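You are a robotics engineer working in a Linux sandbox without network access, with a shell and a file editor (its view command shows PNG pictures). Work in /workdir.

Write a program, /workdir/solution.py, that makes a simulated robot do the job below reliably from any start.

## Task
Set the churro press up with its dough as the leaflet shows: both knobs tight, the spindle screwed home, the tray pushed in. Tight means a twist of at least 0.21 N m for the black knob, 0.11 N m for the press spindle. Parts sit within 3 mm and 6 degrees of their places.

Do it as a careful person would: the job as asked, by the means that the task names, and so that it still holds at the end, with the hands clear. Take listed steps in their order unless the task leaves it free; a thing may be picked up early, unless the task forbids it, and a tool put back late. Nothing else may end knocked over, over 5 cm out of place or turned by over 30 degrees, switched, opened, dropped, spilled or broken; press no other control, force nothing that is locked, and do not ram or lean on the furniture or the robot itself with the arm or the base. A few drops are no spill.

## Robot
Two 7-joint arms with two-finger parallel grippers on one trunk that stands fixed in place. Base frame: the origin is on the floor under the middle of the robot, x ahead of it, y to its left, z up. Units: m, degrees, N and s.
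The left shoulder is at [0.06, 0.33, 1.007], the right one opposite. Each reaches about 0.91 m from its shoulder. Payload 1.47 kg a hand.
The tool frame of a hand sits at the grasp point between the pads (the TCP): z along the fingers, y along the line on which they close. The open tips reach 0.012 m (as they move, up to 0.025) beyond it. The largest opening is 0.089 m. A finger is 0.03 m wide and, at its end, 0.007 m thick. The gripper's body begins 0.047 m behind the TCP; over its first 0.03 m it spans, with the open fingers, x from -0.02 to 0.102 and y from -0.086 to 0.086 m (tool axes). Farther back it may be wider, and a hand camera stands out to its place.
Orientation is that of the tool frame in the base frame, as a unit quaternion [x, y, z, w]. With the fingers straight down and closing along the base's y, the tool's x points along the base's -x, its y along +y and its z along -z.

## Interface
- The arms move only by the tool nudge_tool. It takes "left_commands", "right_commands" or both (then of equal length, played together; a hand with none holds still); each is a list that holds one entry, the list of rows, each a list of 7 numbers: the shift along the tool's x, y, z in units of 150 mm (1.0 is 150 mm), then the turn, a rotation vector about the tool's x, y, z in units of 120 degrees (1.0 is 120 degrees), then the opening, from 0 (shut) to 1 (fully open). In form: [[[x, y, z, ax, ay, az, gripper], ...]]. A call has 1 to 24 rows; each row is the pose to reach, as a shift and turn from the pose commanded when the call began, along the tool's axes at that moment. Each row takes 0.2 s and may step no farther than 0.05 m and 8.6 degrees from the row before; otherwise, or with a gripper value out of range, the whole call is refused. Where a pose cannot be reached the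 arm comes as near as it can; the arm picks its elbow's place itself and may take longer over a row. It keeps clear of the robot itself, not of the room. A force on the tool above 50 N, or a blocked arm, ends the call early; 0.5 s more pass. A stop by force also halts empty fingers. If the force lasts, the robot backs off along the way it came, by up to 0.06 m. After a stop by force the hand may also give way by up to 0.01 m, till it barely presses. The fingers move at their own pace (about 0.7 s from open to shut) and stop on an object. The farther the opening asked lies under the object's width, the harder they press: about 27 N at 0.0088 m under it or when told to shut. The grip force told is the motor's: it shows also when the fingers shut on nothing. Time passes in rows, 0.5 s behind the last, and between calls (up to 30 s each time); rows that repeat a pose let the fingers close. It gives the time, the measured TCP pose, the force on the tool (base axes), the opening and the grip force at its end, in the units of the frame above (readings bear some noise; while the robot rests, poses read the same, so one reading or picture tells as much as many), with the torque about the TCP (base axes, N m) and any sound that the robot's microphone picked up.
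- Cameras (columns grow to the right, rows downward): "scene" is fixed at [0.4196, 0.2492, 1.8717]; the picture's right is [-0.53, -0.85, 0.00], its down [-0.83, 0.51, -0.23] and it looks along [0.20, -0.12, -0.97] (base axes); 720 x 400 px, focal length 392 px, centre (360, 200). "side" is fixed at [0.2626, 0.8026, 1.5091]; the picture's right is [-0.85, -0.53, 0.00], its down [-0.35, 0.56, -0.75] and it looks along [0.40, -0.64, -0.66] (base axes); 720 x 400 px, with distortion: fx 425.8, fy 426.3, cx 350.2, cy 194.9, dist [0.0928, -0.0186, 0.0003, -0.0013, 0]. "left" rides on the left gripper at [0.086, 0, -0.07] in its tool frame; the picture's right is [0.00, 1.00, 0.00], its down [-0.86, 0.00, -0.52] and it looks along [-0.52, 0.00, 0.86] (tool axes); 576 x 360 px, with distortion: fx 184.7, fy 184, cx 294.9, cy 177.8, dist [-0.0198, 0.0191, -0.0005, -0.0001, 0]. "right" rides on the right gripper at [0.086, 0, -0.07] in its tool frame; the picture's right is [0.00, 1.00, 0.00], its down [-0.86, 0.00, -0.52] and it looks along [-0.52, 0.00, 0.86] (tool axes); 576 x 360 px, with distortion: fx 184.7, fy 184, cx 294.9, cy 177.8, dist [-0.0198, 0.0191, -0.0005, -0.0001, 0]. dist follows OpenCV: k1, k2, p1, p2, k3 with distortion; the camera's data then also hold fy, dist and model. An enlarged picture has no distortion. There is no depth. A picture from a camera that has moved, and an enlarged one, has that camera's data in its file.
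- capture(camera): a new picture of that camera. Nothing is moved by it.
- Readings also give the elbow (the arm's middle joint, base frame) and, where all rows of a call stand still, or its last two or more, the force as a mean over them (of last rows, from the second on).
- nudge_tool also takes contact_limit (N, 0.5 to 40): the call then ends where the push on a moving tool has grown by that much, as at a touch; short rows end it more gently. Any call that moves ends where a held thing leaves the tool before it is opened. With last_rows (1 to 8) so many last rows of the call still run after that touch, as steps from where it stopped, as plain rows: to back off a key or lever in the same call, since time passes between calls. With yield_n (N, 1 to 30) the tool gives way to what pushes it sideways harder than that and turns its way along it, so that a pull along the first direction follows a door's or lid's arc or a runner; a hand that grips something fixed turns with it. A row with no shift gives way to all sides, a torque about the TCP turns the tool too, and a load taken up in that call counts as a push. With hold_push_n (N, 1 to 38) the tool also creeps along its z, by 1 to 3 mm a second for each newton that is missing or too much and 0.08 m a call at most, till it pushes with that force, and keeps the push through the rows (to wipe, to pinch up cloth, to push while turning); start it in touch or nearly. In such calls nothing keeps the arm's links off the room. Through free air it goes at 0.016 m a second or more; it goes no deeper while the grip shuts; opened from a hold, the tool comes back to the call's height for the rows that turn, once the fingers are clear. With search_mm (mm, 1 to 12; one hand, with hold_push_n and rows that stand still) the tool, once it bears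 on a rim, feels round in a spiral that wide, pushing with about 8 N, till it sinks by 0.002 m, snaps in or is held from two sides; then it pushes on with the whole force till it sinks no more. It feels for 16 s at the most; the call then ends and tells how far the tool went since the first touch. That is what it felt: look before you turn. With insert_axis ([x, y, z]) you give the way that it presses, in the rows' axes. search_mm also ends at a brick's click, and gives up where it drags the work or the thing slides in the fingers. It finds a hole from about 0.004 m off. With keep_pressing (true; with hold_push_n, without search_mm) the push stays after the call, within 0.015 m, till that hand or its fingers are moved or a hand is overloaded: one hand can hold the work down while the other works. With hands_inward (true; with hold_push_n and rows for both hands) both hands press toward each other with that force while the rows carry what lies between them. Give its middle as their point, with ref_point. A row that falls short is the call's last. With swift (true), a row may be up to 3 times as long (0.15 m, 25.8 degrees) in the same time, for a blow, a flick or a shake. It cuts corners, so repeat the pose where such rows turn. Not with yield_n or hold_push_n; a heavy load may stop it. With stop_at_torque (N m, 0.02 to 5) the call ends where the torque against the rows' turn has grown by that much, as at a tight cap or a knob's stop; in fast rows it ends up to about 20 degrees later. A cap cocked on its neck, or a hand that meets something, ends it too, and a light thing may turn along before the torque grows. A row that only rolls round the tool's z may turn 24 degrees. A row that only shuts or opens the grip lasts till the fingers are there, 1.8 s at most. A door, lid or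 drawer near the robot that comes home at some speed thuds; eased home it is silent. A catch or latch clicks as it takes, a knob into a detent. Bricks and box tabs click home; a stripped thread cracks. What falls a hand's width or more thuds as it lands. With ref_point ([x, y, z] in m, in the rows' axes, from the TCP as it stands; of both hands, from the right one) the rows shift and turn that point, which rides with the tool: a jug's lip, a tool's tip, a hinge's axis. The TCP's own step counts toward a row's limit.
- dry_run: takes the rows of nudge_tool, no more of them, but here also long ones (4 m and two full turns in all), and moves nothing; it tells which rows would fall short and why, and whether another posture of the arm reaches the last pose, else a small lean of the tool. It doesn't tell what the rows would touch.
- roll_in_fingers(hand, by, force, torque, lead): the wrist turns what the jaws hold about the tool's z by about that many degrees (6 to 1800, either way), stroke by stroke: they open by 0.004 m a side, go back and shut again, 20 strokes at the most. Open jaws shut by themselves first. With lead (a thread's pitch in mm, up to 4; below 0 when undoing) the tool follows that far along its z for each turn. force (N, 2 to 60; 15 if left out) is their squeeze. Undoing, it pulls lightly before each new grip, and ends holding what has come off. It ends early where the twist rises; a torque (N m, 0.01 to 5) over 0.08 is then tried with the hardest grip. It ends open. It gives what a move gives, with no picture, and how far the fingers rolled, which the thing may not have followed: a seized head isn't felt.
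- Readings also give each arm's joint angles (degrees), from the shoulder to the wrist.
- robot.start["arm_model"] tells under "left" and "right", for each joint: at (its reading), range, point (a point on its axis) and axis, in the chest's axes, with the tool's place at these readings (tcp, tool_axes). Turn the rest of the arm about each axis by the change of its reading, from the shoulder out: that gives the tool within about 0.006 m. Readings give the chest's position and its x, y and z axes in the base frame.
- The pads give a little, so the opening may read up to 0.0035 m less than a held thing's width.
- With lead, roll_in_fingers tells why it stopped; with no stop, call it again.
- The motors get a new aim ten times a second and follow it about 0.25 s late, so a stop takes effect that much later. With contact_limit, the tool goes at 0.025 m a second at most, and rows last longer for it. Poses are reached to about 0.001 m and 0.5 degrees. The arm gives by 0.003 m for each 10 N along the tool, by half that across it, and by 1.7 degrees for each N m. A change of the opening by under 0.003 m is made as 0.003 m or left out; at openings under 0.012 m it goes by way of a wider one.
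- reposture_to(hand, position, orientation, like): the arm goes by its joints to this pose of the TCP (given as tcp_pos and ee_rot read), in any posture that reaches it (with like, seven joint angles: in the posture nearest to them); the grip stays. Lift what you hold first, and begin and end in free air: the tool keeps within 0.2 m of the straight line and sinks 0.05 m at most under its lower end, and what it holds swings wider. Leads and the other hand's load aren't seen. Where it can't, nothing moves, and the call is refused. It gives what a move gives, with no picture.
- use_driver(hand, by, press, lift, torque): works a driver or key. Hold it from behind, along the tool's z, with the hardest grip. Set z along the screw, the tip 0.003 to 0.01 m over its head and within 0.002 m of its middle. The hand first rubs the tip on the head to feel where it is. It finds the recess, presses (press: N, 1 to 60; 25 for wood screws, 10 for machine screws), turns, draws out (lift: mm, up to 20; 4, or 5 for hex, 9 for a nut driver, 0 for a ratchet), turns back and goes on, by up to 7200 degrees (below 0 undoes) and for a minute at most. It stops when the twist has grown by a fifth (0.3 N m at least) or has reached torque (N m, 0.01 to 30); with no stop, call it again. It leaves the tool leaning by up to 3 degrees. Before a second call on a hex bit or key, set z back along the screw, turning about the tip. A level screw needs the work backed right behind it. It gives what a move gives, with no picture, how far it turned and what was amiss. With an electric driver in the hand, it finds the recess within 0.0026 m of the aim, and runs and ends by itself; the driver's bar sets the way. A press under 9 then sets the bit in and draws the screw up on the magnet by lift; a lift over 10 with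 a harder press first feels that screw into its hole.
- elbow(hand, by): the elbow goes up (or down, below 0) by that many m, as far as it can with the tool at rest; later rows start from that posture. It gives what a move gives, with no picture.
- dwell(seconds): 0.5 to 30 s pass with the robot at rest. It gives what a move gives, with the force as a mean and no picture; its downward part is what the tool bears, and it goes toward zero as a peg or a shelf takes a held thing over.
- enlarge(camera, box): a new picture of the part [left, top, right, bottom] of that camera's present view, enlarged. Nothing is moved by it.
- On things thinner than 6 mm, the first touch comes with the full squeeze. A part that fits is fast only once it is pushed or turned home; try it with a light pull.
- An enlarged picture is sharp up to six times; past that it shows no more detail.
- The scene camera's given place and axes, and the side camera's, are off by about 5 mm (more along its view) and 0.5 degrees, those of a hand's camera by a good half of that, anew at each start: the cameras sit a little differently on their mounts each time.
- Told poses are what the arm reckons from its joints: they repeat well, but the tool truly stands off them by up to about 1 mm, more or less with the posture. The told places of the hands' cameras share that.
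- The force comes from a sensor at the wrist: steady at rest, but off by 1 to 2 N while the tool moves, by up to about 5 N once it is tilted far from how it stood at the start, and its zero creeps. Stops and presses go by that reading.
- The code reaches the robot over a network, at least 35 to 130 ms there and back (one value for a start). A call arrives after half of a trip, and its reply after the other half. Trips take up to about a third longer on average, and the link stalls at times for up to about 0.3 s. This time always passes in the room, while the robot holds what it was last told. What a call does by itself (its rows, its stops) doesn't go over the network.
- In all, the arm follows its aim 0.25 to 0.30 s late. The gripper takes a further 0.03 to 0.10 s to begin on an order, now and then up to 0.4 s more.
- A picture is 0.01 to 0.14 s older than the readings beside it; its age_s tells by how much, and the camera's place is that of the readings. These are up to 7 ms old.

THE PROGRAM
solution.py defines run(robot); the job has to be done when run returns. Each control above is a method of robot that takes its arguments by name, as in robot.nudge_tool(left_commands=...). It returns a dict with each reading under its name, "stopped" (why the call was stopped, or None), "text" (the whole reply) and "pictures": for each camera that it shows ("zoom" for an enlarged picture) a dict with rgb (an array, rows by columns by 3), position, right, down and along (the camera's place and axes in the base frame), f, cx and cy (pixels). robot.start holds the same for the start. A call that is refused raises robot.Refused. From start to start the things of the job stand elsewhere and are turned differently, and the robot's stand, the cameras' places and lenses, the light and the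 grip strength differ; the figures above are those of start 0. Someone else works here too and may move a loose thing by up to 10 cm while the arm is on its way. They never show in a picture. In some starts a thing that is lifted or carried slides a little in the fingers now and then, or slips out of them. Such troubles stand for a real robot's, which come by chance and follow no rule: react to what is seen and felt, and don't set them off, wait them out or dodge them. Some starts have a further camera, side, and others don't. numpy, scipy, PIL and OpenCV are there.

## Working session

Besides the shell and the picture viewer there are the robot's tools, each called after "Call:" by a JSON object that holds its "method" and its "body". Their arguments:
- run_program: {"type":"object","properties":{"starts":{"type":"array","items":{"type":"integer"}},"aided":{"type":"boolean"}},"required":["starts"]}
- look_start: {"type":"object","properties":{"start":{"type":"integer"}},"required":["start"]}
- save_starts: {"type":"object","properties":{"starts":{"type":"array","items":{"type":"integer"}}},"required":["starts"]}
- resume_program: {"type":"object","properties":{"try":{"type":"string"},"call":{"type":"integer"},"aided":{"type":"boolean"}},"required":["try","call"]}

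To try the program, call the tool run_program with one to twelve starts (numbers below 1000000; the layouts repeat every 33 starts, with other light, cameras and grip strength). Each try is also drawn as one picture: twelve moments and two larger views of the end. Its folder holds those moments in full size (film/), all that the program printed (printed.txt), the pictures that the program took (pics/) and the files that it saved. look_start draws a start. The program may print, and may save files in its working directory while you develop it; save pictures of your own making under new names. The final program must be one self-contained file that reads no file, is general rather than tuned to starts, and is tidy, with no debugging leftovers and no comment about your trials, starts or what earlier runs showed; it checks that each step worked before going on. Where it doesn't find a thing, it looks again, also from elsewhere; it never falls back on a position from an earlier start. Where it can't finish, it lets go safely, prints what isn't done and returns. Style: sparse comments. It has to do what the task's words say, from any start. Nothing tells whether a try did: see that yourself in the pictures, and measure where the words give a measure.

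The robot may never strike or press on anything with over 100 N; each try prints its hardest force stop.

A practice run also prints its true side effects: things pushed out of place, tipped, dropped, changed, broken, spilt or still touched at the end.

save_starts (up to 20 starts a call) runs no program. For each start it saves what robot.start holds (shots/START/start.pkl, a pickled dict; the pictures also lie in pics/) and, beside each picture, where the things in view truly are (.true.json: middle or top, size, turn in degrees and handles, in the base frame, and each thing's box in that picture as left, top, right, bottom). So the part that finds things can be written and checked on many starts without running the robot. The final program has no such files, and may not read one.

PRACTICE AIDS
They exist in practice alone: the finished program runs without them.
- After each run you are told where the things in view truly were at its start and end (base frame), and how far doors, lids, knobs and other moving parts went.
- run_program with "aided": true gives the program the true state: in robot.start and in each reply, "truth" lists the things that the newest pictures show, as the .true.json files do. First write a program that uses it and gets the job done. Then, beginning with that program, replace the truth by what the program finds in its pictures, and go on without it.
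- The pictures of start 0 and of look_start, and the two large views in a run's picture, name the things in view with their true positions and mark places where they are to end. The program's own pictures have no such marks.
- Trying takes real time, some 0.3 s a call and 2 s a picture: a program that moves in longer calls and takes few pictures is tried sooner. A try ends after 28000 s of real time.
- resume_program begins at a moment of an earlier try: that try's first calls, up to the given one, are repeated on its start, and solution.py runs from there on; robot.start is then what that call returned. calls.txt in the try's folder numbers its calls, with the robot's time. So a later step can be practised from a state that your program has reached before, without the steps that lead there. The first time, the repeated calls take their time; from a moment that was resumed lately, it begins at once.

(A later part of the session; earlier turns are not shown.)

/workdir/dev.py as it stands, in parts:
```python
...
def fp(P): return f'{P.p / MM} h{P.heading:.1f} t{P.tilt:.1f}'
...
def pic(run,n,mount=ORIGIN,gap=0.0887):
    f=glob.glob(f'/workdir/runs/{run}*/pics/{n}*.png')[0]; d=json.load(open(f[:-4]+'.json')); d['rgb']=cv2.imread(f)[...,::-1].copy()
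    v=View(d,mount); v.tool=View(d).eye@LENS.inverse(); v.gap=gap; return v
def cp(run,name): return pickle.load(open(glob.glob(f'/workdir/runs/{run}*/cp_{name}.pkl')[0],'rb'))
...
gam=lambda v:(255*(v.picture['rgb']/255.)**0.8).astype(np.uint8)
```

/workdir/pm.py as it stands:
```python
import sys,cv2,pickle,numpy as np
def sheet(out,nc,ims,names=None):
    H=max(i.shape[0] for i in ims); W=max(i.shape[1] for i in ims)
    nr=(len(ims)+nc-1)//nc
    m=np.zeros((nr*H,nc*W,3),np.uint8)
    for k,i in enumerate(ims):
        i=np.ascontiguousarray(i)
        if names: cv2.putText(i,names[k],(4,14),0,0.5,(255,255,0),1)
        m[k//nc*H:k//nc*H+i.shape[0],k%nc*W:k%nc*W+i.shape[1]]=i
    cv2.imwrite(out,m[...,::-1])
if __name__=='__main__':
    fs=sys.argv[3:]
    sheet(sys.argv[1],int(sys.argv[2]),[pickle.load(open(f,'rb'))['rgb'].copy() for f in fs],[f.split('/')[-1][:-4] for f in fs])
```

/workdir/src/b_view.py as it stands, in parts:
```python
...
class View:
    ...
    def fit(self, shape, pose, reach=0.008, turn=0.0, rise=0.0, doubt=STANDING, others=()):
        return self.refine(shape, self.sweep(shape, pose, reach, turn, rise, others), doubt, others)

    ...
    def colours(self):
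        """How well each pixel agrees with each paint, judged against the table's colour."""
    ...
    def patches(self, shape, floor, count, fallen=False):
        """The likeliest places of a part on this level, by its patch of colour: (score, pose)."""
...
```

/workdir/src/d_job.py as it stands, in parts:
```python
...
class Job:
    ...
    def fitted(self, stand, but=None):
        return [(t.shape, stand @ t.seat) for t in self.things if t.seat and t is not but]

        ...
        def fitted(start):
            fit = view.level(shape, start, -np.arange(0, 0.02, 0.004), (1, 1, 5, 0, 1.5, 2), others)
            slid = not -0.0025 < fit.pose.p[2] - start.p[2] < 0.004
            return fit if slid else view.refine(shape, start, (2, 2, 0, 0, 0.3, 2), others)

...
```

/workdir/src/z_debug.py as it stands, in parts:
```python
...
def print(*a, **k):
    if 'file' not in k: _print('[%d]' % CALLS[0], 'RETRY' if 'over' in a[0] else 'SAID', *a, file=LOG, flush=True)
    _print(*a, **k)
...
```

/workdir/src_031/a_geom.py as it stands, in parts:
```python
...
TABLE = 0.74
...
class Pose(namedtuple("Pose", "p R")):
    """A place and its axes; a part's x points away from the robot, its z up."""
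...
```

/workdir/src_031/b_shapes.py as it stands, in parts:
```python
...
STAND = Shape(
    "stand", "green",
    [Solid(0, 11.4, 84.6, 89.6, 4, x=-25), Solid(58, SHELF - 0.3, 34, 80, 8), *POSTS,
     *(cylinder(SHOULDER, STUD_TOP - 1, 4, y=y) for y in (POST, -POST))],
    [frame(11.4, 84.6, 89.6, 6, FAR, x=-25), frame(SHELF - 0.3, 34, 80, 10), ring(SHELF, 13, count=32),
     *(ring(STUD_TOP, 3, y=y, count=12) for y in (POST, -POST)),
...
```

```bash
cd /workdir; cat src/a_geom.py src/b_shapes.py
```

```text
"""Assembles the churro press as its leaflet shows.

Die, seal, barrel, dough, piston, yoke, both knobs, spindle, tray. The hands lean
forward, which gives them the reach and lets their cameras look down on what they hold.
Shapes are written in mm; everything else is in m, degrees, N and N m.
"""
import contextlib
import functools
import itertools
import math
from collections import namedtuple

import cv2
import numpy as np
from scipy.optimize import least_squares
from scipy.spatial.transform import Rotation

MM = 0.001
UP = np.array([0.0, 0.0, 1.0])
TABLE = 0.74
BENCH = (0.44, 0.96, -0.56, 0.74)
FULL_GAP = 0.089


class Failed(Exception):
    """A step cannot be done."""


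class Retry(Exception):
    """A step went wrong in a way that another attempt can mend."""


# ---------------------------------------------------------------- geometry

def turned(vector):
    return Rotation.from_rotvec(vector, degrees=True).as_matrix()


def turn_of(matrix):
    return Rotation.from_matrix(matrix).as_rotvec(degrees=True)


def about_z(angle):
    return turned(UP * angle)


def ahead(heading):
    return np.array([math.cos(math.radians(heading)), math.sin(math.radians(heading)), 0.0])


def wrapped(angle, period=360.0):
    return (angle + period / 2) % period - period / 2


def leaning(heading, lean):
    """Tool axes: fingers tipped from the vertical toward the heading, camera on top."""
    return about_z(heading) @ turned([0, -lean, 0]) @ np.diag([1.0, -1.0, -1.0])


def apart(a, b):
    return math.hypot(a[0] - b[0], a[1] - b[1])


class Pose(namedtuple("Pose", "p R")):
    """A place and its axes; a part's x points away from the robot, its z up."""

    def __matmul__(self, other):
        return Pose(self.p + self.R @ other.p, self.R @ other.R)

    def inverse(self):
        return Pose(-self.R.T @ self.p, self.R.T)

    def world(self, points):
        return self.p + points @ self.R.T

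    def local(self, points):
        return (points - self.p) @ self.R

    def at(self, x=0.0, y=0.0, z=0.0):
        return Pose(self.p + self.R @ [x, y, z], self.R)

    def moved(self, shift):
        return Pose(self.p + shift, self.R)

    def raised(self, height):
        return self.moved(UP * height)

    def swung(self, vector, pivot):
        R = turned(vector)
        return Pose(pivot + R @ (self.p - pivot), R @ self.R)

    def toward(self, other, share):
        return Pose(self.p + share * (other.p - self.p), turned(share * turn_of(other.R @ self.R.T)) @ self.R)

    def miss(self, other):
        """The distance to another pose, with a degree counted as a mm."""
        return np.linalg.norm(other.p - self.p) + MM * np.linalg.norm(turn_of(other.R @ self.R.T))

    @property
    def heading(self):
        return math.degrees(math.atan2(-self.R[0, 1], self.R[1, 1]))

    @property
    def tilt(self):
        return math.degrees(math.acos(np.clip(self.R[2, 2], -1, 1)))


ORIGIN = Pose(np.zeros(3), np.eye(3))
LENS = Pose(np.array([0.086, 0.0, -0.07]), np.array([[0.0, -0.857, -0.515], [1.0, 0.0, 0.0], [0.0, -0.515, 0.857]]))


def upright(place, heading=0.0):
    return Pose(np.array(place, float), about_z(heading))


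def tip_reach(gap):
    """How far the finger tips stand beyond the TCP; they swing on links."""
    return math.sqrt(0.055 ** 2 - (gap / 2 - 0.009) ** 2) - 0.030


def grip_pose(corner, heading, lean, gap):
    """The tool pose that puts the pads' lowest corners on either side of this point."""
    R = leaning(heading, lean)
    return Pose(corner - R @ [-0.015, 0.0, tip_reach(gap)], R)


# ---------------------------------------------------------------- shapes

ALWAYS, FAR, NEAR = 0, 1, -1


class Solid(namedtuple("Solid", "low high long wide round x y wall", defaults=(0, 0, 1e3))):
    """An upright box with rounded corners, by its half sizes; hollow if it has a wall."""

    def distance(self, x, y):
        u, v = abs(x - self.x) - self.long + self.round, abs(y - self.y) - self.wide + self.round
        return np.hypot(np.maximum(u, 0), np.maximum(v, 0)) + np.minimum(np.maximum(u, v), 0) - self.round

    def hides(self, points, eye):
        way = eye - points
        with np.errstate(divide="ignore", invalid="ignore"):
            first, last = np.sort(np.clip((np.array([[self.low + 0.3], [self.high - 0.3]]) - points[:, 2])
                                          / way[:, 2], 0, 1), axis=0)
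            nearest = (([self.x, self.y] - points[:, :2]) * way[:, :2]).sum(1) / (way[:, :2] ** 2).sum(1)
        shares = np.vstack([np.linspace(first, last, 9), np.clip(nearest, first, last)])
        distance = self.distance(points[:, 0] + shares * way[:, 0], points[:, 1] + shares * way[:, 1])
        return (last > first) & (distance.min(0) < -0.3) & (distance.max(0) > 0.3 - self.wall)


def cylinder(low, high, radius, x=0, y=0, bore=-1e3):
    return Solid(low, high, radius, radius, radius, x, y, radius - bore)


def edge(points, tangents, rule):
    return np.c_[points, tangents / np.linalg.norm(tangents, axis=1)[:, None], np.full(len(points), rule)]


def ring(z, radius, rule=ALWAYS, x=0, y=0, lobes=0, swell=0.0, arc=(0, 360), count=48):
    a = np.radians(np.linspace(*arc, count, endpoint=False) + (arc[1] - arc[0]) / count / 2)
    r, rise = radius + swell * np.cos(lobes * a), -swell * lobes * np.sin(lobes * a)
    c, s = np.cos(a), np.sin(a)
    return edge(np.c_[x + r * c, y + r * s, z + 0 * a], np.c_[rise * c - r * s, rise * s + r * c, 0 * a], rule)


def line(start, end, rule=ALWAYS, count=16):
    start, way = np.array(start, float), np.subtract(end, start)
    return edge(start + np.outer((np.arange(count) + 0.5) / count, way), np.tile(way, (count, 1)), rule)


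def frame(z, long, wide, corner, rule=ALWAYS, x=0, count=20):
    a, b = long - corner, wide - corner
    ends = [(x - a, -wide, x + a, -wide), (x + long, -b, x + long, b),
            (x + a, wide, x - a, wide), (x - long, b, x - long, -b)]
    return np.vstack([line((x0, y0, z), (x1, y1, z), rule, count) for x0, y0, x1, y1 in ends])


class Shape:
    """A part as the camera sees it. Its face is the patch of its colour as seen from above, its period
    the turn after which it looks the same, and its rests are the tilts at which it can lie."""

    def __init__(self, name, colour, solids, edges, face=None, period=0, columns=(), rests=(0,)):
        self.name, self.colour, self.period, self.columns, self.rests = name, colour, period, columns, rests
        self.solids, self.face, self.edges = solids, face or solids[:1], np.vstack(edges)
        self.height = max(s.high for s in solids) * MM
        self.size = 2 * max(max(abs(s.x) + s.long, abs(s.y) + s.wide) for s in solids) * MM
        self.width = min(self.size, 0.13)
        self.turn_step = 1.5 if self.size > 0.1 else period / 8 + 0.1
        self.waist = UP * (solids[0].low + solids[0].high) / 2 * MM

    def outline(self, eye):
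        """The edges that show from this place in the part's own frame."""
        sight = eye - self.edges[:, :3]
        facing = (sight * np.cross(self.edges[:, 3:6], UP)).sum(1)
        found = [self.edges[self.edges[:, 6] * facing * sight[:, 2] <= 0]]
        from_aside = len(self.rests) > 1 and math.hypot(*eye[:2]) > abs(eye[2])
        for c in self.solids if from_aside else self.columns:
            dx, dy = eye[0] - c.x, eye[1] - c.y
            if math.hypot(dx, dy) > 1.2 * c.round:
                for sign in (-1, 1):
                    a = math.atan2(dy, dx) + sign * math.acos(c.round / math.hypot(dx, dy))
                    x, y = c.x + c.round * math.cos(a), c.y + c.round * math.sin(a)
                    count = round((c.high - c.low) / 2) if from_aside else 12
                    found.append(line((x, y, c.low), (x, y, c.high), count=count))
        found = np.vstack(found)
        return found[~self.hides(found[:, :3], eye)]

    def depth(self, R):
        """How far the part reaches below its origin with these axes."""
        return max(s.long * math.hypot(*R[2, :2]) - z * R[2, 2] for s in self.solids for z in (s.low, s.high)) * MM

    def lying(self, place, R):
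        """The pose with these axes that has its waist over a place, and its lowest point on that level."""
        return Pose(place - R @ self.waist * [1, 1, 0] + UP * self.depth(R), R)

    def hides(self, points, eye):
        return np.any([s.hides(points, eye) for s in self.solids], axis=0)


SHELF, SHOULDER, STUD_TOP, POST, BACKSTOP = 70, 181, 200, 62, -29.5
POSTS = [cylinder(SHELF, SHOULDER, 7, y=y) for y in (POST, -POST)]
STAND = Shape(
    "stand", "green",
    [Solid(0, 11.4, 84.6, 89.6, 4, x=-25), Solid(58, SHELF - 0.3, 34, 80, 8), *POSTS,
     *(cylinder(SHOULDER, STUD_TOP - 1, 4, y=y) for y in (POST, -POST))],
    [frame(11.4, 84.6, 89.6, 6, FAR, x=-25), frame(SHELF - 0.3, 34, 80, 10), ring(SHELF, 13, count=32),
     *(ring(STUD_TOP, 3, y=y, count=12) for y in (POST, -POST)),
     *(ring(STUD_TOP - 1, 4, FAR, y=y, count=16) for y in (POST, -POST))],
    period=360, columns=POSTS)
BLOCK = Shape("parts block", "orange", [Solid(0, 30, 35, 95, 0)], [frame(30, 35, 95, 2)], period=180)
DIE = Shape(
    "die", "brass", [cylinder(16, 21, 28), cylinder(21, 34, 21.5), cylinder(0, 16, 12)],
    [ring(20.8, 28), ring(16, 28, NEAR), ring(34, 21.5), ring(0, 12, count=24)], rests=(0, 45, 117, 180))
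SEAL = Shape(
    "seal", "red", [cylinder(0, 5, 27.5, bore=22.5)],
    [ring(5, 27.5, FAR), ring(0, 27.5, NEAR), ring(5, 22.5, NEAR), ring(0, 22.5, FAR)])
BARREL = Shape(
    "barrel", "black", [cylinder(0, 100, 25.5, bore=22)],
    [ring(100, 25.5), ring(100, 23), ring(0, 25.5), ring(1, 22)],
    face=[cylinder(0, 100, 22.5)], columns=[cylinder(10, 95, 25.5)], rests=(0, 90))
DISH = Shape("dish", "blue", [Solid(0, 7, 40, 40, 16)], [frame(7, 40, 40, 16, FAR)], period=90)
DOUGH = Shape(
    "dough", "cream", [cylinder(3, 55, 20), cylinder(0, 58, 17)],
    [ring(55, 20), ring(58, 17), ring(3, 20), ring(0, 17)], columns=[cylinder(3, 52, 20)], rests=(0, 90))
SQUEEZED_DOUGH = Shape(
    "dough", "cream", DOUGH.solids, [ring(55, 18.9, lobes=2, swell=1.2), ring(58, 16.1, lobes=2, swell=1.0)])
PISTON = Shape(
    "piston", "white", [cylinder(0, 12, 21.2), cylinder(12, 29, 8)],
    [ring(12, 21.2, FAR), ring(0, 21.2, NEAR), ring(30, 7, count=24)], rests=(0, 90, 130, 180))
YOKE = Shape(
    "yoke", "green", [Solid(0, 10, 13, 75, 13), cylinder(0, 10, 28.7), cylinder(10, 26, 14)],
    [ring(26, 14, count=32), ring(26, 7.5, count=16),
     *(ring(10, 4.7, y=y, count=20) for y in (POST, -POST)),
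     *(e for z, rule in ((10, FAR), (0, NEAR)) for s in (1, -1) for e in (
         ring(z, 28.7, rule, arc=(35 + 90 * s, 145 + 90 * s), count=16),
         ring(z, 13, rule, y=POST * s, arc=(90 - 90 * s, 270 - 90 * s), count=16),
         line((13, 45 * s - 15, z), (13, 45 * s + 15, z), rule, 8),
         line((-13, 45 * s + 15, z), (-13, 45 * s - 15, z), rule, 8)))],
    face=[Solid(0, 10, 13, 75, 13), cylinder(0, 10, 28.7)], period=180)
KNOB = Shape(
    "knob", "black", [cylinder(9, 22, 14.2), cylinder(0, 9, 9)],
    [ring(21.5, 14.45, FAR, lobes=6, swell=1.15, count=72), ring(11, 14.6, NEAR, lobes=6, swell=1.1, count=72),
     ring(0, 9, count=32), ring(2.5, 9, count=32), ring(0, 4.2, count=16)],
    period=60, rests=(0, 56, 90, 180))
SPINDLE = Shape(
    "spindle", "black", [cylinder(87, 103, 22.5), cylinder(0, 87, 6)],
    [ring(102, 23, FAR, lobes=8, swell=-0.9, count=96), ring(89, 23, NEAR, lobes=8, swell=-0.9, count=96)],
    period=45, columns=[cylinder(28, 80, 6)], rests=(0, 78, 90, 180))
TRAY = Shape(
    "tray", "white", [Solid(0, 19.5, 75, 41, 8)], [frame(19.5, 75.2, 41.2, 8), frame(19.5, 72.3, 38.3, 7)], period=180)


def hand_balls(gap):
    """Balls (x, y, z, radius in the tool's frame) that cover the hand, its camera and the wrist."""
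    half, tip = gap / 2 / MM, tip_reach(gap) / MM
    side = [(x, half + y, tip + z, r) for x in (-10, 0, 10) for y, z, r in ((3.5, -5, 5), (5, -15, 6), (7, -28, 8))]
    side += [(0, half + 9, tip - 45, 14), (0, half + 23, tip - 60, 16), (0, half + 25, -55, 17), (0, 28, -72, 27)]
    middle = [(0, 0, z, 42) for z in (-105, -135, -165, -195, -225)]
    middle += [(-30, 0, -247, 52), (-80, 0, -247, 58), (86, 0, -74, 22), (52, 0, -85, 16), (95, 0, -54, 9)]
    return np.array(side + [(x, -y, z, r) for x, y, z, r in side] + middle) * MM


def room_for(centres, radii, things):
    """The least room between these balls and these things, here and anywhere straight above."""
    room = 1.0
    for shape, pose in things:
        x, y, z = pose.local(centres).T / MM
        for solid in shape.solids:
            distance = np.hypot(np.maximum(solid.distance(x, y), 0), np.maximum(z - solid.high, 0))
            room = min(room, (distance * MM - radii).min())
    return room


def clearance(tool, gap, things):
    balls = hand_balls(gap)
    return room_for(tool.world(balls[:, :3]), balls[:, 3], things)


def hand_depth(R, gap):
    """How far the hand reaches below the TCP with these axes."""
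    balls = hand_balls(gap)
    corners = abs(R[2, :2]) @ [0.015, gap / 2 + 0.012] - R[2, 2] * tip_reach(gap)
    return max(corners, (balls[:, 3] - balls[:, :3] @ R[2]).max())


def fingers(gap):
    """The gripper as its camera sees it, in the tool's frame."""
    half, tip = gap / 2 / MM, tip_reach(gap) / MM
    parts = [(tip - 40, tip + 1, 16.5, 5, half + 4), (tip - 62, tip - 12, 14, 6, half + 8),
             (-90, tip - 50, 14, 22, half + 16)]
    return [Solid(-120, -47, 25, 55, 0)] + [Solid(*size, 0, y=side * y) for side in (1, -1) for *size, y in parts]
```

```bash
cd /workdir; cat src/b_view.py; cat build.py full.py src/z_debug.py; cat t17.py sm.sh ev.sh
```

```text
# ---------------------------------------------------------------- seeing

Fit = namedtuple("Fit", "pose match")
STANDING = (20, 20, 1, 0, 0, 20)
FREE = (20, 20, 20, 3, 3, 20)


def best(*fits):
    return max(fits, key=lambda fit: fit.match)


class View:
    """A picture; of a hand's camera also the tool's pose and opening, and the error of its mount."""

    def __init__(self, picture, mount=ORIGIN, tool=None, gap=None):
        self.picture, self.tool, self.gap = picture, tool, gap
        self.eye = Pose(np.array(picture["position"], float),
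                        np.array([picture["right"], picture["down"], picture["along"]], float).T) @ mount
        self.f, self.centre = picture["f"], np.array([picture["cx"], picture["cy"]]) - 0.5
        self.tone = cv2.GaussianBlur(np.sqrt(picture["rgb"].astype(np.float32) + 4), (0, 0), 0.9)
        self.grain = float(np.median(np.linalg.norm(self.tone[:, 1:] - self.tone[:, :-1], axis=2)))

    def project(self, points):
        local = (points - self.eye.p) @ self.eye.R
        return local[..., :2] / np.maximum(local[..., 2:], 0.01) * self.f + self.centre

    def scale(self, points):
        """Pixels to the mm."""
        return float(np.median(self.f * MM / np.maximum((points - self.eye.p) @ self.eye.R[:, 2], 0.01)))

    @staticmethod
    def sample(image, pixels):
        flat = pixels.reshape(len(pixels), -1, 2).astype(np.float32)
        values = cv2.remap(image, flat, None, cv2.INTER_LINEAR, borderMode=cv2.BORDER_CONSTANT)
        return values.reshape(pixels.shape[:-1] + image.shape[2:])

    def holds(self, pixels, margin=3.0):
        return np.all((pixels > margin) & (pixels < np.array(self.tone.shape[1::-1]) - 1 - margin), axis=-1)

    def outline(self, shape, pose, others=()):
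        """Points of the part's edges that are in plain sight (part's frame), and their normals in the picture."""
        edges = shape.outline(pose.local(self.eye.p) / MM)
        points = pose.world(edges[:, :3] * MM)
        pixels = self.project(points)
        seen = self.holds(pixels)
        screens = [(other.solids, place) for other, place in others]
        for solids, place in screens + ([(fingers(self.gap), self.tool)] if self.tool else []):
            for solid in solids:
                seen &= ~solid.hides(place.local(points) / MM, place.local(self.eye.p) / MM)
        along = self.project(points + edges[:, 3:6] @ pose.R.T * 0.1 * MM) - pixels
        normals = along[:, ::-1] * [1, -1] / (np.linalg.norm(along, axis=1)[:, None] + 1e-9)
        return edges[seen, :3] * MM, normals[seen]

    def edges_near(self, pixels, normals, reach):
        """For each pixel the offset of the clearest edge along its normal, and whether there is one."""
        steps = np.arange(-math.ceil(reach) - 1, math.ceil(reach) + 1.1, 0.5)
        track = pixels[:, None] + normals[:, None] * steps[:, None]
        sideways = (normals[:, ::-1] * [1, -1])[:, None]
        profile = sum(self.sample(self.tone, track + sideways * k) for k in (-1.5, 0, 1.5)) / 3
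        slope, steps = np.linalg.norm(profile[:, 2:] - profile[:, :-2], axis=2), steps[2:-2]
        before, here, after = slope[:, :-2], slope[:, 1:-1], slope[:, 2:]
        peaks = (here >= before) & (here >= after) & (here > 2.5 * self.grain + 0.02)
        pick = np.arange(len(pixels)), np.argmax(peaks * np.sqrt(here) * np.exp(-0.5 * (steps / reach) ** 2), axis=1)
        bend = np.minimum(before[pick] - 2 * here[pick] + after[pick], -1e-9)
        offsets = steps[pick[1]] + np.clip(0.25 * (before[pick] - after[pick]) / bend, -0.25, 0.25)
        return offsets, peaks[pick] & self.holds(pixels, reach + 2)

    def edge_field(self, blur):
        """The direction and clearness of the picture's edges, as doubled angles."""
        tone = cv2.GaussianBlur(self.tone, (0, 0), blur)
        gx, gy = (cv2.Sobel(tone, cv2.CV_32F, *d, scale=math.hypot(blur, 1) / 8) for d in ((1, 0), (0, 1)))
        xx, yy, xy = (gx * gx).sum(2), (gy * gy).sum(2), (gx * gy).sum(2)
        return np.dstack([xx - yy, 2 * xy]) / (xx + yy + (3 * self.grain + 0.06) ** 2)[..., None]

    def agreement(self, field, shape, pose, shifts, others):
        """How well the part's outline lies on edges after each of these shifts."""
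        points, n = self.outline(shape, pose, others)
        if len(points) < 12:
            return np.zeros(len(shifts))
        match = self.sample(field, self.project(pose.world(points) + shifts[:, None]))
        match = match[..., 0] * (n[:, 0] ** 2 - n[:, 1] ** 2) + match[..., 1] * 2 * n[:, 0] * n[:, 1]
        return (np.maximum(match, 0) ** 2).mean(1)

    def misfit(self, shape, poses, reach, noise, others):
        """A row for each point of the outline at the first pose: whether it has an edge,
        how far off that is, and how far the point goes with each of the other poses."""
        points, normals = self.outline(shape, poses[0], others)
        if len(points) < 12:
            return np.zeros((0, len(poses) + 1))
        pixels, *nudged = (self.project(pose.world(points)) for pose in poses)
        scale = self.scale(poses[0].world(points))
        offsets, clear = self.edges_near(pixels, normals, max(1.5, reach * scale))
        ways = [((other - pixels) * normals).sum(1) for other in nudged]
        return np.c_[clear, np.column_stack([offsets, *ways]) / max(0.6, noise * scale)]

    def sweep(self, shape, pose, reach, turn=0.0, rise=0.0, others=()):
        """Tries level shifts, turns and heights round the pose; gives the one whose edges match best."""
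        turn = min(turn, shape.period / 2)
        angles = np.linspace(-turn, turn, 1 + 2 * math.ceil(turn / shape.turn_step))
        heights = np.linspace(-rise, rise, 1 + 2 * math.ceil(rise / 0.003))
        trials = [pose.swung(UP * angle, pose.p).raised(height) for angle in angles for height in heights]
        return sweep([self], shape, trials, reach, others)

    def refine(self, shape, pose, doubt=STANDING, others=()):
        return refine([self], shape, pose, doubt, others)

    def fit(self, shape, pose, reach=0.008, turn=0.0, rise=0.0, doubt=STANDING, others=()):
        return self.refine(shape, self.sweep(shape, pose, reach, turn, rise, others), doubt, others)

    def level(self, shape, pose, heights, doubt, others=()):
        """Fits a part that may be higher or lower than thought; the least change is preferred."""
        fits = [self.refine(shape, pose.raised(height), doubt, others) for height in heights]
        return max(fits, key=lambda fit: fit.match - 10 * np.linalg.norm(fit.pose.p - pose.p))

    def colours(self):
        """How well each pixel agrees with each paint, judged against the table's colour."""
        r, g, b = np.log(cv2.GaussianBlur(self.picture["rgb"].astype(np.float32), (0, 0), 0.7) + 6).transpose(2, 0, 1)
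        bare = (abs(r - g - 0.2) < 0.13) & (abs(b - g + 0.36) < 0.13)
        bare = bare if bare.mean() > 0.02 else g > 0
        warm, blue, light = (c - np.median(c[bare]) for c in (r - g, b - g, g))

        def ramp(value, low, high):
            return np.clip((value - low) / (high - low), 0, 1)

        return {
            "table": ramp(abs(warm), 0.14, 0.08) * ramp(abs(blue), 0.14, 0.08) * self.unhidden,
            "green": ramp(warm, -0.25, -0.4) * ramp(blue, 0.5, 0.3),
            "red": ramp(warm, 0.25, 0.45) * ramp(blue, -0.5, -0.3),
            "brass": ramp(blue, -0.45, -0.7),
            "orange": ramp(warm, 0.08, 0.14) * ramp(blue, -0.1, -0.2),
            "blue": ramp(blue, 0.5, 0.8),
            "white": ramp(blue, 0.08, 0.16) * ramp(light, 0.0, 0.25),
            "black": ramp(light, -0.55, -0.85) * ramp(abs(warm), 0.4, 0.25) * ramp(abs(blue - 0.15), 0.55, 0.35),
            "steel": ramp(blue, 0.04, 0.1) * ramp(blue, 0.7, 0.5) * ramp(abs(warm), 0.35, 0.25),
            "cream": ramp(blue, -0.05, -0.12) * ramp(light, -0.45, -0.2) * ramp(warm, 0.13, 0.08),
        }

    def unhidden(self):
        """1 where the hand's own fingers are not in the picture."""
        mask = np.ones(self.tone.shape[:2], np.float32)
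        for s in fingers(self.gap) if self.tool else ():
            corners = itertools.product((-s.long, s.long), (s.y - s.wide, s.y + s.wide), (max(s.low, -65), s.high))
            pixels = self.project(self.tool.world(np.array(list(corners)) * MM))
            cv2.fillConvexPoly(mask, cv2.convexHull(np.round(pixels).astype(np.int32)), 0)
        return mask

    def painted(self, colour, middle, radius):
        """How much of a colour shows round a point, on its level."""
        spots = middle + np.mgrid[-2:3, -2:3, 0:1].reshape(3, -1).T * radius / 2
        return self.sample(self.colours[colour], self.project(spots)).mean()

    def patches(self, shape, floor, count, fallen=False):
        """The likeliest places of a part on this level, by its patch of colour: (score, pose)."""
        face, colour = shape.face, shape.colour
        if fallen and len(shape.rests) > 1:
            face = [cylinder(0, shape.solids[0].long, 0.8 * shape.solids[0].long)]
            colour = "steel" if shape is BARREL else colour
        cell, top = 2.0, max(s.high for s in face) * MM
        x, y = np.mgrid[BENCH[0]:BENCH[1]:cell * MM, BENCH[2]:BENCH[3]:cell * MM]
        cover = self.sample(self.colours[colour] * self.unhidden,
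                            self.project(np.dstack([x, y, floor + top + 0 * x])))
        half = round(shape.size / MM * 0.75 / cell) + 8
        u, v = np.mgrid[-half:half + 1, -half:half + 1] * cell
        limit = 0 if shape.size < 0.1 else min(50, shape.period / 2) if shape is STAND else 90
        headings, scores = np.arange(-limit, limit + 1, 6.0), []
        for heading in headings:
            c, s, _ = ahead(heading)
            distances = [(f.distance(c * u + s * v, c * v - s * u), f.wall) for f in face]
            outside = np.min([np.maximum(d, -d - wall) for d, wall in distances], axis=0)
            inner, rim = outside < 0, (outside > 4) & (outside < 12)
            kernel = inner / inner.sum() - rim / rim.sum()
            scores.append(cv2.filter2D(cover, -1, kernel, borderType=cv2.BORDER_CONSTANT))
        peaks, turns, found = np.max(scores, axis=0), np.argmax(scores, axis=0), []
        for _ in range(count):
            i = np.unravel_index(peaks.argmax(), peaks.shape)
            if peaks[i] > 0.25:
                found.append((float(peaks[i]), upright([x[i], y[i], floor], headings[turns[i]])))
            peaks[np.hypot(x - x[i], y - y[i]) < 0.7 * shape.size] = 0
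        return found


def sweep(views, shape, trials, reach, others=()):
    """Of these poses, each shifted level within the reach, the one whose edges match best."""
    step, top, found = reach / 12, trials[0].at(z=shape.height).p, []
    grid = np.mgrid[-12:13, -12:13, 0:1].reshape(3, -1).T * step
    fields = [view.edge_field(max(0.6, 0.5 * step / MM * view.scale(top))) for view in views]
    for trial in trials:
        scores = sum(view.agreement(field, shape, trial, grid, others) for view, field in zip(views, fields))
        found.append(Fit(trial.moved(grid[scores.argmax()]) if scores.any() else trial, scores.max()))
    return best(*found).pose


def refine(views, shape, pose, doubt, others=(), reaches=(2, 1.4, 1, 0.7, 0.5)):
    """Fits the pose to the edges near it. A doubt is in mm along and degrees about the part's axes."""
    doubt = np.array(doubt, float) * [1, 1, 1, 1, 1, shape.period > 0]
    free, values, match = np.flatnonzero(doubt), np.zeros(6), 0.0
    top = Pose(UP * shape.height, np.eye(3))

    def posed(v):
        return pose @ top @ Pose(v[:3] * MM, turned(v[3:])) @ top.inverse()

    for reach in reaches:
        poses = [posed(values)] + [posed(values + 0.01 * np.eye(6)[i]) for i in free]
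        rows = np.vstack([view.misfit(shape, poses, reach, 0.25 if len(views) == 1 else 0.4, others) for view in views])
        if not len(rows):
            return Fit(pose, 0.0)
        clear, offsets, J = rows[:, 0], rows[:, 1], rows[:, 2:] / 0.01
        change, prior = np.zeros(len(free)), 10 / doubt[free] ** 2
        for softness in max(1.0, 2 * reach) ** np.linspace(1, 0, 8):
            weight = clear / (1 + ((J @ change - offsets) / softness) ** 2) ** 2
            change = np.linalg.solve(J.T * weight @ J + np.diag(prior), J.T * weight @ offsets - prior * values[free])
        values[free] += change
        match = np.sum(clear * (abs(J @ change - offsets) < 1.5)) / max(len(rows), 30 * len(views))
    return Fit(posed(values), float(match))


def any_way_up(views, shape, place, levels, others=()):
    """Fits a part that may lie any way up round a place, on one of these levels over the table."""
    found, groups, length = [], [], max(shape.size, shape.height)
    two_ended, doubt = 180 in shape.rests, (10, 10, 10, 20, 20, 20) if len(views) > 1 else (5, 5, 5, 3, 3, 10)
    for tilt in shape.rests + (155,) * two_ended:
        if tilt % 180:
            headings = np.arange(0, 360 if two_ended else 180, min(15, 0.5 / length))
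            groups += [(tilt, some) for some in np.array_split(headings, 2 * len(views))]
        else:
            groups.append((tilt, np.arange(0, shape.period + 0.05, 2 * shape.turn_step)))
    for tilt, headings in groups:
        trials = [shape.lying(np.r_[place[:2], TABLE + level], about_z(heading) @ turned([tilt, 0, 0]))
                  for level in levels for heading in headings]
        pose = sweep(views, shape, trials, max(0.016, 0.3 * length), others)
        fit = refine(views, shape, pose, doubt, others, (4, 3, 2, 1.4, 1, 0.8))
        aloft = fit.pose.p[2] - shape.depth(fit.pose.R) - TABLE
        points, in_all = (sum(len(view.outline(shape, fit.pose, screens)[0]) for view in views)
                          for screens in (others, ()))
        fit = Fit(fit.pose, fit.match * min(1.0, 1.5 * points / max(in_all, 40 * len(views))))
        found.append(((fit.match - 0.35 - 2 * max(aloft, -10 * aloft - 0.03)) * math.sqrt(points), fit))
    return max(found, key=lambda item: item[0])[1]


def solve_mount(views, fits):
    """How the camera truly sits, and where the stand is, from its fits in several views."""
    marks = np.array([[0, 0, SHELF], [0, POST, STUD_TOP], [0, -POST, STUD_TOP], [-100, 0, 12]]) * MM
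    sights = [(view.eye, view.eye.local(fit.pose.world(marks))) for view, fit in zip(views, fits)]
    first = Pose(np.r_[fits[0].pose.p[:2], TABLE], about_z(fits[0].pose.heading))

    def unpack(v):
        return Pose(v[:3] * MM, turned(v[3:6])), first @ Pose(v[6:9] * MM, about_z(v[9]))

    def misses(v):
        mount, stand = unpack(v)
        errors = [((eye @ mount).world(seen) - stand.world(marks)).ravel() / MM for eye, seen in sights]
        return np.r_[np.concatenate(errors), v[:6] / [4, 4, 6, 0.5, 0.5, 0.5], v[8] / 1.0]

    result = least_squares(misses, np.zeros(10), loss="soft_l1", f_scale=0.5)
    return (*unpack(result.x), float(np.sqrt(np.mean(result.fun[:-7] ** 2))))


import sys,base64,pickle,glob
# build.py [exp.py [run_dir checkpoint]]
s=''.join(open(f'/workdir/src/{f}.py').read().rstrip('\n')+'\n\n\n' for f in('a_geom','b_shapes','b_view','c_arm','d_job')).rstrip('\n')+'\n'
if len(sys.argv)>1:
    r=''
    if len(sys.argv)>2:
        d=glob.glob(f'/workdir/runs/{sys.argv[2]}*')[0]; b=open(f'{d}/cp_{sys.argv[3]}.pkl','rb').read(); r=base64.b64encode(b).decode(); print(d,'call',pickle.loads(b)['call'])
    s+=open('/workdir/src/z_debug.py').read()+f'RESUME={r!r}\n'+open(sys.argv[1]).read()
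open('/workdir/solution.py','w').write(s); compile(s,'s','exec')
def run(robot):
    job=make_job(robot)
    try:
        for i,(name,step) in enumerate(job.steps()):
            if i<FIRST: continue
            log('STEP',i,name,job.left.state.get('clock'),job.right.state.get('clock')); job.persist(step); checkpoint(job,str(i))
        for h in (job.left,job.right): job.park(h)
        log('DONE')
    except Exception: log(traceback.format_exc())
FIRST=0

# ---------------------------------------------------------------- development only
import pickle, base64, traceback, os, time
np.set_printoptions(precision=2, suppress=True, linewidth=200)
LOG = open('log.txt', 'w'); CALLS = [0]; PIC = [0]
def log(*a): print(f'[{CALLS[0]}]', *a, file=LOG, flush=True)
def fp(P): return f'{P.p / MM} h{P.heading:.1f} t{P.tilt:.1f}'
class Spy:
    def __init__(s, robot): s.r = robot; s.start = robot.start; s.Refused = robot.Refused
    def __getattr__(s, n):
        f = getattr(s.r, n)
        def g(**k):
            r = f(**k); CALLS[0] += 1
            side = k.get('hand') or k.get('camera') or ('left' if 'left_commands' in k else 'right' if 'right_commands' in k else None)
            if n != 'enlarge':
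                for sd in ([side] if side in ('left', 'right') else ['left']):
                    if f'{sd}_tcp_pos' in r:
                        log(n, sd[0], np.array(r[f'{sd}_tcp_pos']) / MM, 'F', np.array(r[f'{sd}_contact_force']), 'M', r[f'{sd}_moment'], 'gap', round(r[f'{sd}_finger_gap'] / MM, 1), r[f'{sd}_grip_force'], 'q', np.array(r[f'{sd}_joint angles']).round().astype(int), {a: b for a, b in k.items() if isinstance(b, (int, float))} or '', r['stopped'] or '', [l for l in r['text'].split('\n') if 'sound' in l or 'heard' in l] or '')
            for t in (r.get('truth') or []) if WATCH and n != 'dwell' else []:
                if t['name'] in WATCH: log('  TRUTH', t['name'], t['centre'], t['yaw'], t['tilt'], t['foot_top_z'])
            return r
        return g
WATCH = []
import inspect
def logged(method):
    def g(s, shape, pose, *a, **k):
        f = method(s, shape, pose, *a, **k)
        caller = inspect.stack(0)[1].function
        if caller not in ('locate', 'fit', 'level', 'g') and not (caller == '<listcomp>' and method.__name__ == 'refine'):
            b = inspect.signature(method).bind(s, shape, pose, *a, **k); b.apply_defaults(); others = b.arguments['others']
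            PIC[0] += 1; name = f'f{PIC[0]:03d}_{shape.name.split()[-1]}'
            log('FIT', name, caller, method.__name__, 'match %.2f' % f.match, fp(f.pose), 'd', (f.pose.p - pose.p) / MM)
            im = (255 * (s.picture['rgb'] / 255.) ** 0.7).astype(np.uint8)
            P, n = s.outline(shape, f.pose, others)
            for u in s.project(f.pose.world(P)): cv2.circle(im, tuple(int(a) for a in np.round(u * 16)), 12, (255, 0, 255), -1, cv2.LINE_AA, 4)
            cv2.imwrite(name + '.jpg', im[..., ::-1])
            pickle.dump(dict(picture=s.picture, eye=tuple(s.eye), tool=s.tool and tuple(s.tool), gap=s.gap, pose=tuple(pose), fit=tuple(f.pose), args=[v for n, v in b.arguments.items() if n not in ('self', 'shape', 'pose', 'others')], others=[(a.name, tuple(b)) for a, b in others]), open(name + '.pkl', 'wb'))
        return f
    return g
View.fit, View.level, View.refine = logged(View.fit), logged(View.level), logged(View.refine)
def snap(hand, name, point=None, size=None):
    v = hand.look(point, size); cv2.imwrite(name + '.jpg', (255 * (v.picture['rgb'] / 255.) ** 0.7).astype(np.uint8)[..., ::-1]); return v
def checkpoint(job, name):
    T = lambda p: None if p is None else tuple(p)
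    keep = {k: v for k, v in job.robot.start.items() if k in ('arm_model', 'chest position', 'chest axes')}
    keep['pictures'] = {s: {k: (np.zeros(v.shape[:2] + (0,)) if k == 'rgb' else v) for k, v in job.robot.start['pictures'][s].items()} for s in ('left', 'right')}
    d = dict(call=CALLS[0], start=keep, hands=[(T(h.mount), T(h.stand), h.opening, {k: v for k, v in h.state.items() if k.startswith(h.side)}) for h in (job.left, job.right)], things=[(T(t.pose), T(t.seat)) for t in job.things], turned=[t.turned for t in job.things], more=[(t.trust, T(t.stood), t.floor) for t in job.things])
    pickle.dump(d, open(f'cp_{name}.pkl', 'wb')); log('CHECKPOINT', name)
def make_job(robot):
    robot = Spy(robot)
    if not RESUME: return Job(robot)
    d = pickle.loads(base64.b64decode(RESUME)); CALLS[0] = d['call']; P = lambda p: None if p is None else Pose(*p)
    robot.start = {**d['hands'][0][3], **d['hands'][1][3], **robot.start, **d['start']}
    job = Job(robot)
    for h, (m, s, o, _) in zip((job.left, job.right), d['hands']): h.mount, h.stand, h.opening = P(m), P(s), o
    for t, (p, s) in zip(job.things, d['things']): t.pose, t.seat = P(p), P(s)
    for t, a in zip(job.things, d.get("turned", [])): t.turned = a
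    for t, (a, b, c) in zip(job.things, d.get("more", [])): t.trust, t.stood, t.floor = a, P(b), c
    return job
NAMES = dict(die='star die', seal='barrel seal', barrel='press barrel', dough='chilled dough', piston='press piston', yoke='press yoke', knob='black knob', spindle='press spindle', tray='catch tray')
def watching(method):
    def g(s, hand, thing, *a, **k):
        WATCH[:] = [NAMES[thing.shape.name]]
        return method(s, hand, thing, *a, **k)
    return g
Job.fit_part, Job.take, Job.screw = watching(Job.fit_part), watching(Job.take), watching(Job.screw)
def after(owner, name, say):
    f = getattr(owner, name) if owner else globals()[name]
    def g(*a, **k):
        r = f(*a, **k); say(r, *a, **k); return r
    if owner: setattr(owner, name, g)
    else: globals()[name] = g
after(Job, 'sight_fitted', lambda r, s, h, t, seat: log('SEATED', t.shape.name, fp(r.pose), (r.pose.p - seat.p) / MM, round(r.match, 2), round(t.turned)))
def _lead(r, views, shape, place, levels, others=()):
    if len(views) > 1:
        log('LEAD', round(r.match, 2), fp(r.pose))
        pickle.dump(dict(views=[dict(picture=v.picture, eye=tuple(v.eye), tool=tuple(v.tool), gap=v.gap) for v in views], name=shape.name, place=place, scenery=[(a.name, tuple(b)) for a, b in others]), open(f'lead{CALLS[0]}.pkl', 'wb'))
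after(None, 'any_way_up', _lead)
after(Job, 'plan_turn', lambda r, s, h, t, pose: log('TURN', fp(pose), '->', fp(r[1] @ r[0].inverse() @ pose), 'inhand', r[0].local(pose.world(t.shape.waist)) / MM))
after(Hand, 'twist', lambda r, *a: log('TWIST', round(r, 2)))
_print = print
def print(*a, **k):
    if 'file' not in k: _print('[%d]' % CALLS[0], 'RETRY' if 'over' in a[0] else 'SAID', *a, file=LOG, flush=True)
    _print(*a, **k)
after(Hand, 'settle', lambda r, s, point, place: log('SETTLE', (s.pose.world(point) - place) / MM))
from dev import *
exec(open('/workdir/src/d_job.py').read())
c=cp('031_start17','5'); mount=Pose(*c['hands'][1][0])
class R: start={**c['hands'][0][3], **c['hands'][1][3], **c['start']}
job=Job(R)
P=lambda p: None if p is None else Pose(*p)
for t,(p,s) in zip(job.things,c['things']): t.pose,t.seat=P(p),P(s)
n=sorted(glob.glob('runs/031_start17/pics/*.png'))[-12:]
v=pic('031_start17',os.path.basename(n[0])[:3],mount,0.05)
print(n[0])
for t in job.things:
    if not t.seat and job.locate(v,t,[]): print(t.shape.name,fp(t.pose))
cv2.imwrite('/tmp/m.png',gam(v)[...,::-1])
for sc,po in v.patches(KNOB,TABLE,4):
    f=v.fit(KNOB,po,.008,45,doubt=(20,20,4,0,0,20)); print(round(sc,2),fp(po),round(f.match,2))
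print(v.painted('black',np.array([.7685,-.239,.766]),.01),v.painted('green',np.array([.7685,-.239,.766]),.01))
cv2.imwrite('/tmp/m.png',np.vstack([gam(v)[...,::-1],np.dstack([v.colours['black'],v.colours['green'],v.colours['red']])*255]).astype(np.uint8))
#!/bin/bash
# sm.sh RUN : summary
for d in $(ls -d /workdir/runs/$1_start* | sort -t t -k3 -n); do echo "== $(basename $d) $(grep STEP $d/log.txt | tail -1 | cut -d' ' -f3-)"; grep -E "RETRY|DOUBT|DONE|Error|Failed|left the tool|thud|crack" $d/log.txt | sed -e 's/ F \[.*gap/ gap/' -e 's/ q \[[^]]*\]//' | cut -c1-${2:-150} | head -${3:-8}; done
#!/bin/bash
# ev.sh RUN_startN from to : compact log lines between calls
awk -v a=$2 -v b=$3 '{n=substr($1,2)+0} n>=a && n<=b' /workdir/runs/$1/log.txt | sed -e 's/ q \[[^]]*\]//' -e 's/ M \[[^]]*\]//' -e 's/nudge_tool //' -e 's/stopped in row \([0-9]*\) ([a-z]* hand):/STOP\1/' -e 's/; the commanded pose.*//' -e 's/TRUTH [a-z]* [a-z]*/T/' -e 's/the force on the tool changed.*//' -e "s/{'contact_limit': \([0-9.]*\)}/cl\1/" -e 's/sight_//' -e 's/, /,/g' -e 's/  */ /g' | awk '$2=="T"{k=substr($0,index($0," T")); if(k in seen)next; seen[k]=1} {print}' | cut -c1-${4:-125}
```

```bash
cd /workdir; ./ev.sh 035_start73 120 150 170; ls runs/035_start73/pics | sed -n 55,85p
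```

```text
[120] l [727.9 126.7 928.9] F [ 0.7 -1.4 -1.6] gap 50.4 20.7 
[120] SETTLE [ 0.25 -0.27 -0.21]
[121] l [727.7 127. 919.2] F [ 0.8 -1.2 0.2] gap 50.4 20.5 cl5 STOP6 
[122] l [727.7 127. 919.2] F [ 0.8 -1.3 0.4] gap 60.0 0.0 
[123] l [727.7 127. 959.5] F [ 0.7 -1.2 0.3] gap 60.0 0.1 
[124] l [727.6 127. 959. ] F [ 0.8 -1.2 0.5] gap 60.0 0.1 
[125] FIT f051_stand stand refine match 0.84 [731.27 127.37 740.01] h-8.2 t0.0 d [ 0.08 -0.02 0.1 ]
[126] FIT f052_barrel <genexpr> level match 0.97 [731.41 127.63 820.22] h-8.2 t0.1 d [0.15 0.27 0.31]
[126] FIT f053_barrel <genexpr> level match 0.98 [731.42 127.63 820.22] h-8.2 t0.1 d [0.15 0.02 0.32]
[126] SEATED barrel [ 0.11 0.29 80.32] h-0.0 t0.1 [0.11 0.29 0.32] 0.98 0
[126] CHECKPOINT 2
[126] STEP 3 put the dough in 153.9 3.2
[127] l [ 727.7 126.8 1060.6] F [ 0.9 -1.3 0.5] gap 60.0 0.1 
[128] reposture_to l [ 470.3 499.6 1060.3] F [ 0.6 -1. 0.6] gap 60.0 0.1 
[129] reposture_to r [ 648.6 69.6 1010. ] F [-0.2 0.2 0.1] gap 88.8 0.1 
[131] reposture_to r [ 585. -177.1 1009.8] F [ 0.1 -0.2 0. ] gap 88.8 0.0 
[133] reposture_to r [ 534.9 -51.9 1010.2] F [ 0.2 -0.2 0.4] gap 88.8 0.1 
[135] reposture_to r [ 645.6 63.9 1009.5] F [-0.1 -0.1 0. ] gap 88.8 0.1 
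[137] reposture_to r [ 600.4 -306.3 1011.1] F [ 0. -0.8 0.1] gap 88.8 0.0 
[138] RETRY Starting this step over: the stand is not to be seen.
[139] reposture_to r [ 644.4 63.8 1009.8] F [0.2 0.2 0. ] gap 88.8 0.0 
[141] reposture_to r [ 584.6 -179.4 1009.6] F [-0.2 -0.1 -0.1] gap 88.8 0.2 
[143] reposture_to r [ 534.3 -50.6 1010.2] F [ 0.2 -0.2 0.5] gap 88.8 0.0 
[145] reposture_to r [ 644.2 63. 1010.5] F [-0.1 -0.3 -0.1] gap 88.8 0.1 
[147] r [ 699.3 102.2 1005. ] F [-0.2 0.1 -0.1] gap 88.8 0.2 
[149] r [ 673.3 128.6 1001.2] F [-0.2 0.2 0.2] gap 88.8 0.0 
085_zoom.json
085_zoom.png
090_zoom.json
090_zoom.png
093_zoom.json
093_zoom.png
096_zoom.json
096_zoom.png
101_zoom.json
101_zoom.png
102_zoom.json
102_zoom.png
104_zoom.json
104_zoom.png
105_zoom.json
105_zoom.png
112_zoom.json
112_zoom.png
113_zoom.json
113_zoom.png
116_zoom.json
116_zoom.png
121_zoom.json
121_zoom.png
124_zoom.json
124_zoom.png
128_zoom.json
128_zoom.png
131_zoom.json
131_zoom.png
133_zoom.json
```

```bash
cd /workdir; grep -n "RETRY\|STEP" runs/035_start75/log.txt; cat dev.py
```

```text
1:[0] STEP 0 fit the die 0.0 0.0
60:[47] STEP 1 fit the seal 69.4 3.8
94:[74] STEP 2 fit the barrel 101.7 3.8
130:[105] STEP 3 put the dough in 140.9 3.8
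190:[149] STEP 4 centre the dough 145.3 199.6
192:[149] STEP 5 put the piston in 145.3 199.6
230:[180] STEP 6 fit the yoke 236.6 204.1
267:[213] STEP 7 put the left knob on 240.1 278.2
306:[245] STEP 8 put the right knob on 240.1 315.6
323:[261] RETRY Starting this step over: the right hand did not get there (None).
347:[284] RETRY Starting this step over: the right hand did not get there (None).
394:[328] STEP 9 tighten the left knob 240.1 444.5
570:[477] STEP 10 tighten the right knob 724.9 447.1
733:[616] STEP 11 put the spindle in 994.1 447.1
770:[649] STEP 12 screw the spindle home 1030.9 447.1
866:[728] STEP 13 push the tray in 1192.3 447.1
import pickle,sys,glob,os
for f in ('a_geom','b_shapes','b_view','c_arm'): exec(open(f'/workdir/src/{f}.py').read())
from pm import sheet
np.set_printoptions(precision=2,suppress=True,linewidth=160)
def draw(v,items,k=1):
    im=cv2.resize(v.picture['rgb'],None,fx=k,fy=k,interpolation=cv2.INTER_CUBIC)
    im=(255*(im/255.)**0.7).astype(np.uint8)
    for i,(sh,po) in enumerate(items):
        P,n=v.outline(sh,po,[x for j,x in enumerate(items) if j!=i])
        for u in v.project(po.p+P@po.R.T): cv2.circle(im,tuple(int(a) for a in np.round(((u+.5)*k-.5)*16)),12,(255,0,255),-1,cv2.LINE_AA,4)
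    return im
def mk(d,mount=ORIGIN):
    return View(d['picture'],mount,Pose(*d['tool']) if d.get('tool') is not None else None,d.get('gap'))
STARTS=[0,2,4,6,9,11,12,14,16,19,21,22]
def load(s): return pickle.load(open(f'/workdir/runs/008_start{s}/views.pkl','rb'))
SHAPES={s.name:s for s in(STAND,BLOCK,DIE,SEAL,BARREL,DISH,DOUGH,PISTON,YOKE,KNOB,SPINDLE,TRAY)}
def rec(run,name):
    f=glob.glob(f'/workdir/runs/{run}/{name}*.pkl')[0]; d=pickle.load(open(f,'rb'))
    v=View(d['picture'],ORIGIN,d['tool'] and Pose(*d['tool']),d['gap']); v.eye=Pose(*d['eye'])
    v.pose,v.was,v.args,v.others=Pose(*d['pose']),Pose(*d['fit']),d['args'],[(SHAPES[a],Pose(*b)) for a,b in d['others']]
    v.shape=[s for n,s in SHAPES.items() if n.split()[-1]==f[:-4].split('_')[-1]][0]
    return v
def fp(P): return f'{P.p / MM} h{P.heading:.1f} t{P.tilt:.1f}'
import json
def pic(run,n,mount=ORIGIN,gap=0.0887):
    f=glob.glob(f'/workdir/runs/{run}*/pics/{n}*.png')[0]; d=json.load(open(f[:-4]+'.json')); d['rgb']=cv2.imread(f)[...,::-1].copy()
    v=View(d,mount); v.tool=View(d).eye@LENS.inverse(); v.gap=gap; return v
def cp(run,name): return pickle.load(open(glob.glob(f'/workdir/runs/{run}*/cp_{name}.pkl')[0],'rb'))
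def drop(s,k):
    d=pickle.load(open(f'/workdir/runs/028_start{s}/drop{k}.pkl','rb')); V=[]
    for w in d['views']:
        v=View(w['picture'],ORIGIN,Pose(*w['tool']),w['gap']); v.eye=Pose(*w['eye']); V.append(v)
    d['V']=V; d['shape']=SHAPES[d['name']]; d['others']=[(SHAPES[a],Pose(*b)) for a,b in d['scenery']]; d['id']=f'{s}.{k}'
    return d
def drops(names=None,full=True):
    for f in sorted(glob.glob('/workdir/runs/028_start*/drop*.pkl')):
        s,k=f.split('start')[1].split('/')[0],f[-5]
        if names and dict(zip('012345678','piston seal die barrel spindle knob dough knob yoke'.split()))[k] not in names: continue
        d=drop(s,k)
        if (len(d['V'])==5 and d['mine'][0]['centre'][2]>0.7) or not full: yield d
gam=lambda v:(255*(v.picture['rgb']/255.)**0.8).astype(np.uint8)
```

```bash
cd /workdir; cat > t22.py <<'E'
from dev import *
exec(open('/workdir/src/d_job.py').read())
c=cp('035_start73','2')
class R: start={**c['hands'][0][3], **c['hands'][1][3], **c['start']}
job=Job(R)
P=lambda p: None if p is None else Pose(*p)
for t,(p,s) in zip(job.things,c['things']): t.pose,t.seat=P(p),P(s)
print(fp(job.stand.pose))
ims=[]
fs=[os.path.basename(f)[:3] for f in sorted(glob.glob('runs/035_start73/pics/*.png'))]
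for n in [f for f in fs if 127<=int(f)<=147]:
    v=pic('035_start73',n)
    print(n)
    for sc,po in v.patches(STAND,TABLE,4):
        f=v.fit(STAND,po,.022,6,doubt=(20,20,4,0,0,20),others=job.fitted(po)); print('  ',round(sc,2),fp(po),round(f.match,2),fp(f.pose))
    ims.append(np.vstack([gam(v)[...,::-1],np.dstack([v.colours['green']]*3)*255]).astype(np.uint8))
cv2.imwrite('/tmp/m.png',np.hstack([cv2.resize(i,(432,540)) for i in ims[:4]]))
E
python3 t22.py
```

```text
[731.27 127.37 739.91] h-8.2 t0.0
128
131
133
135
136
```

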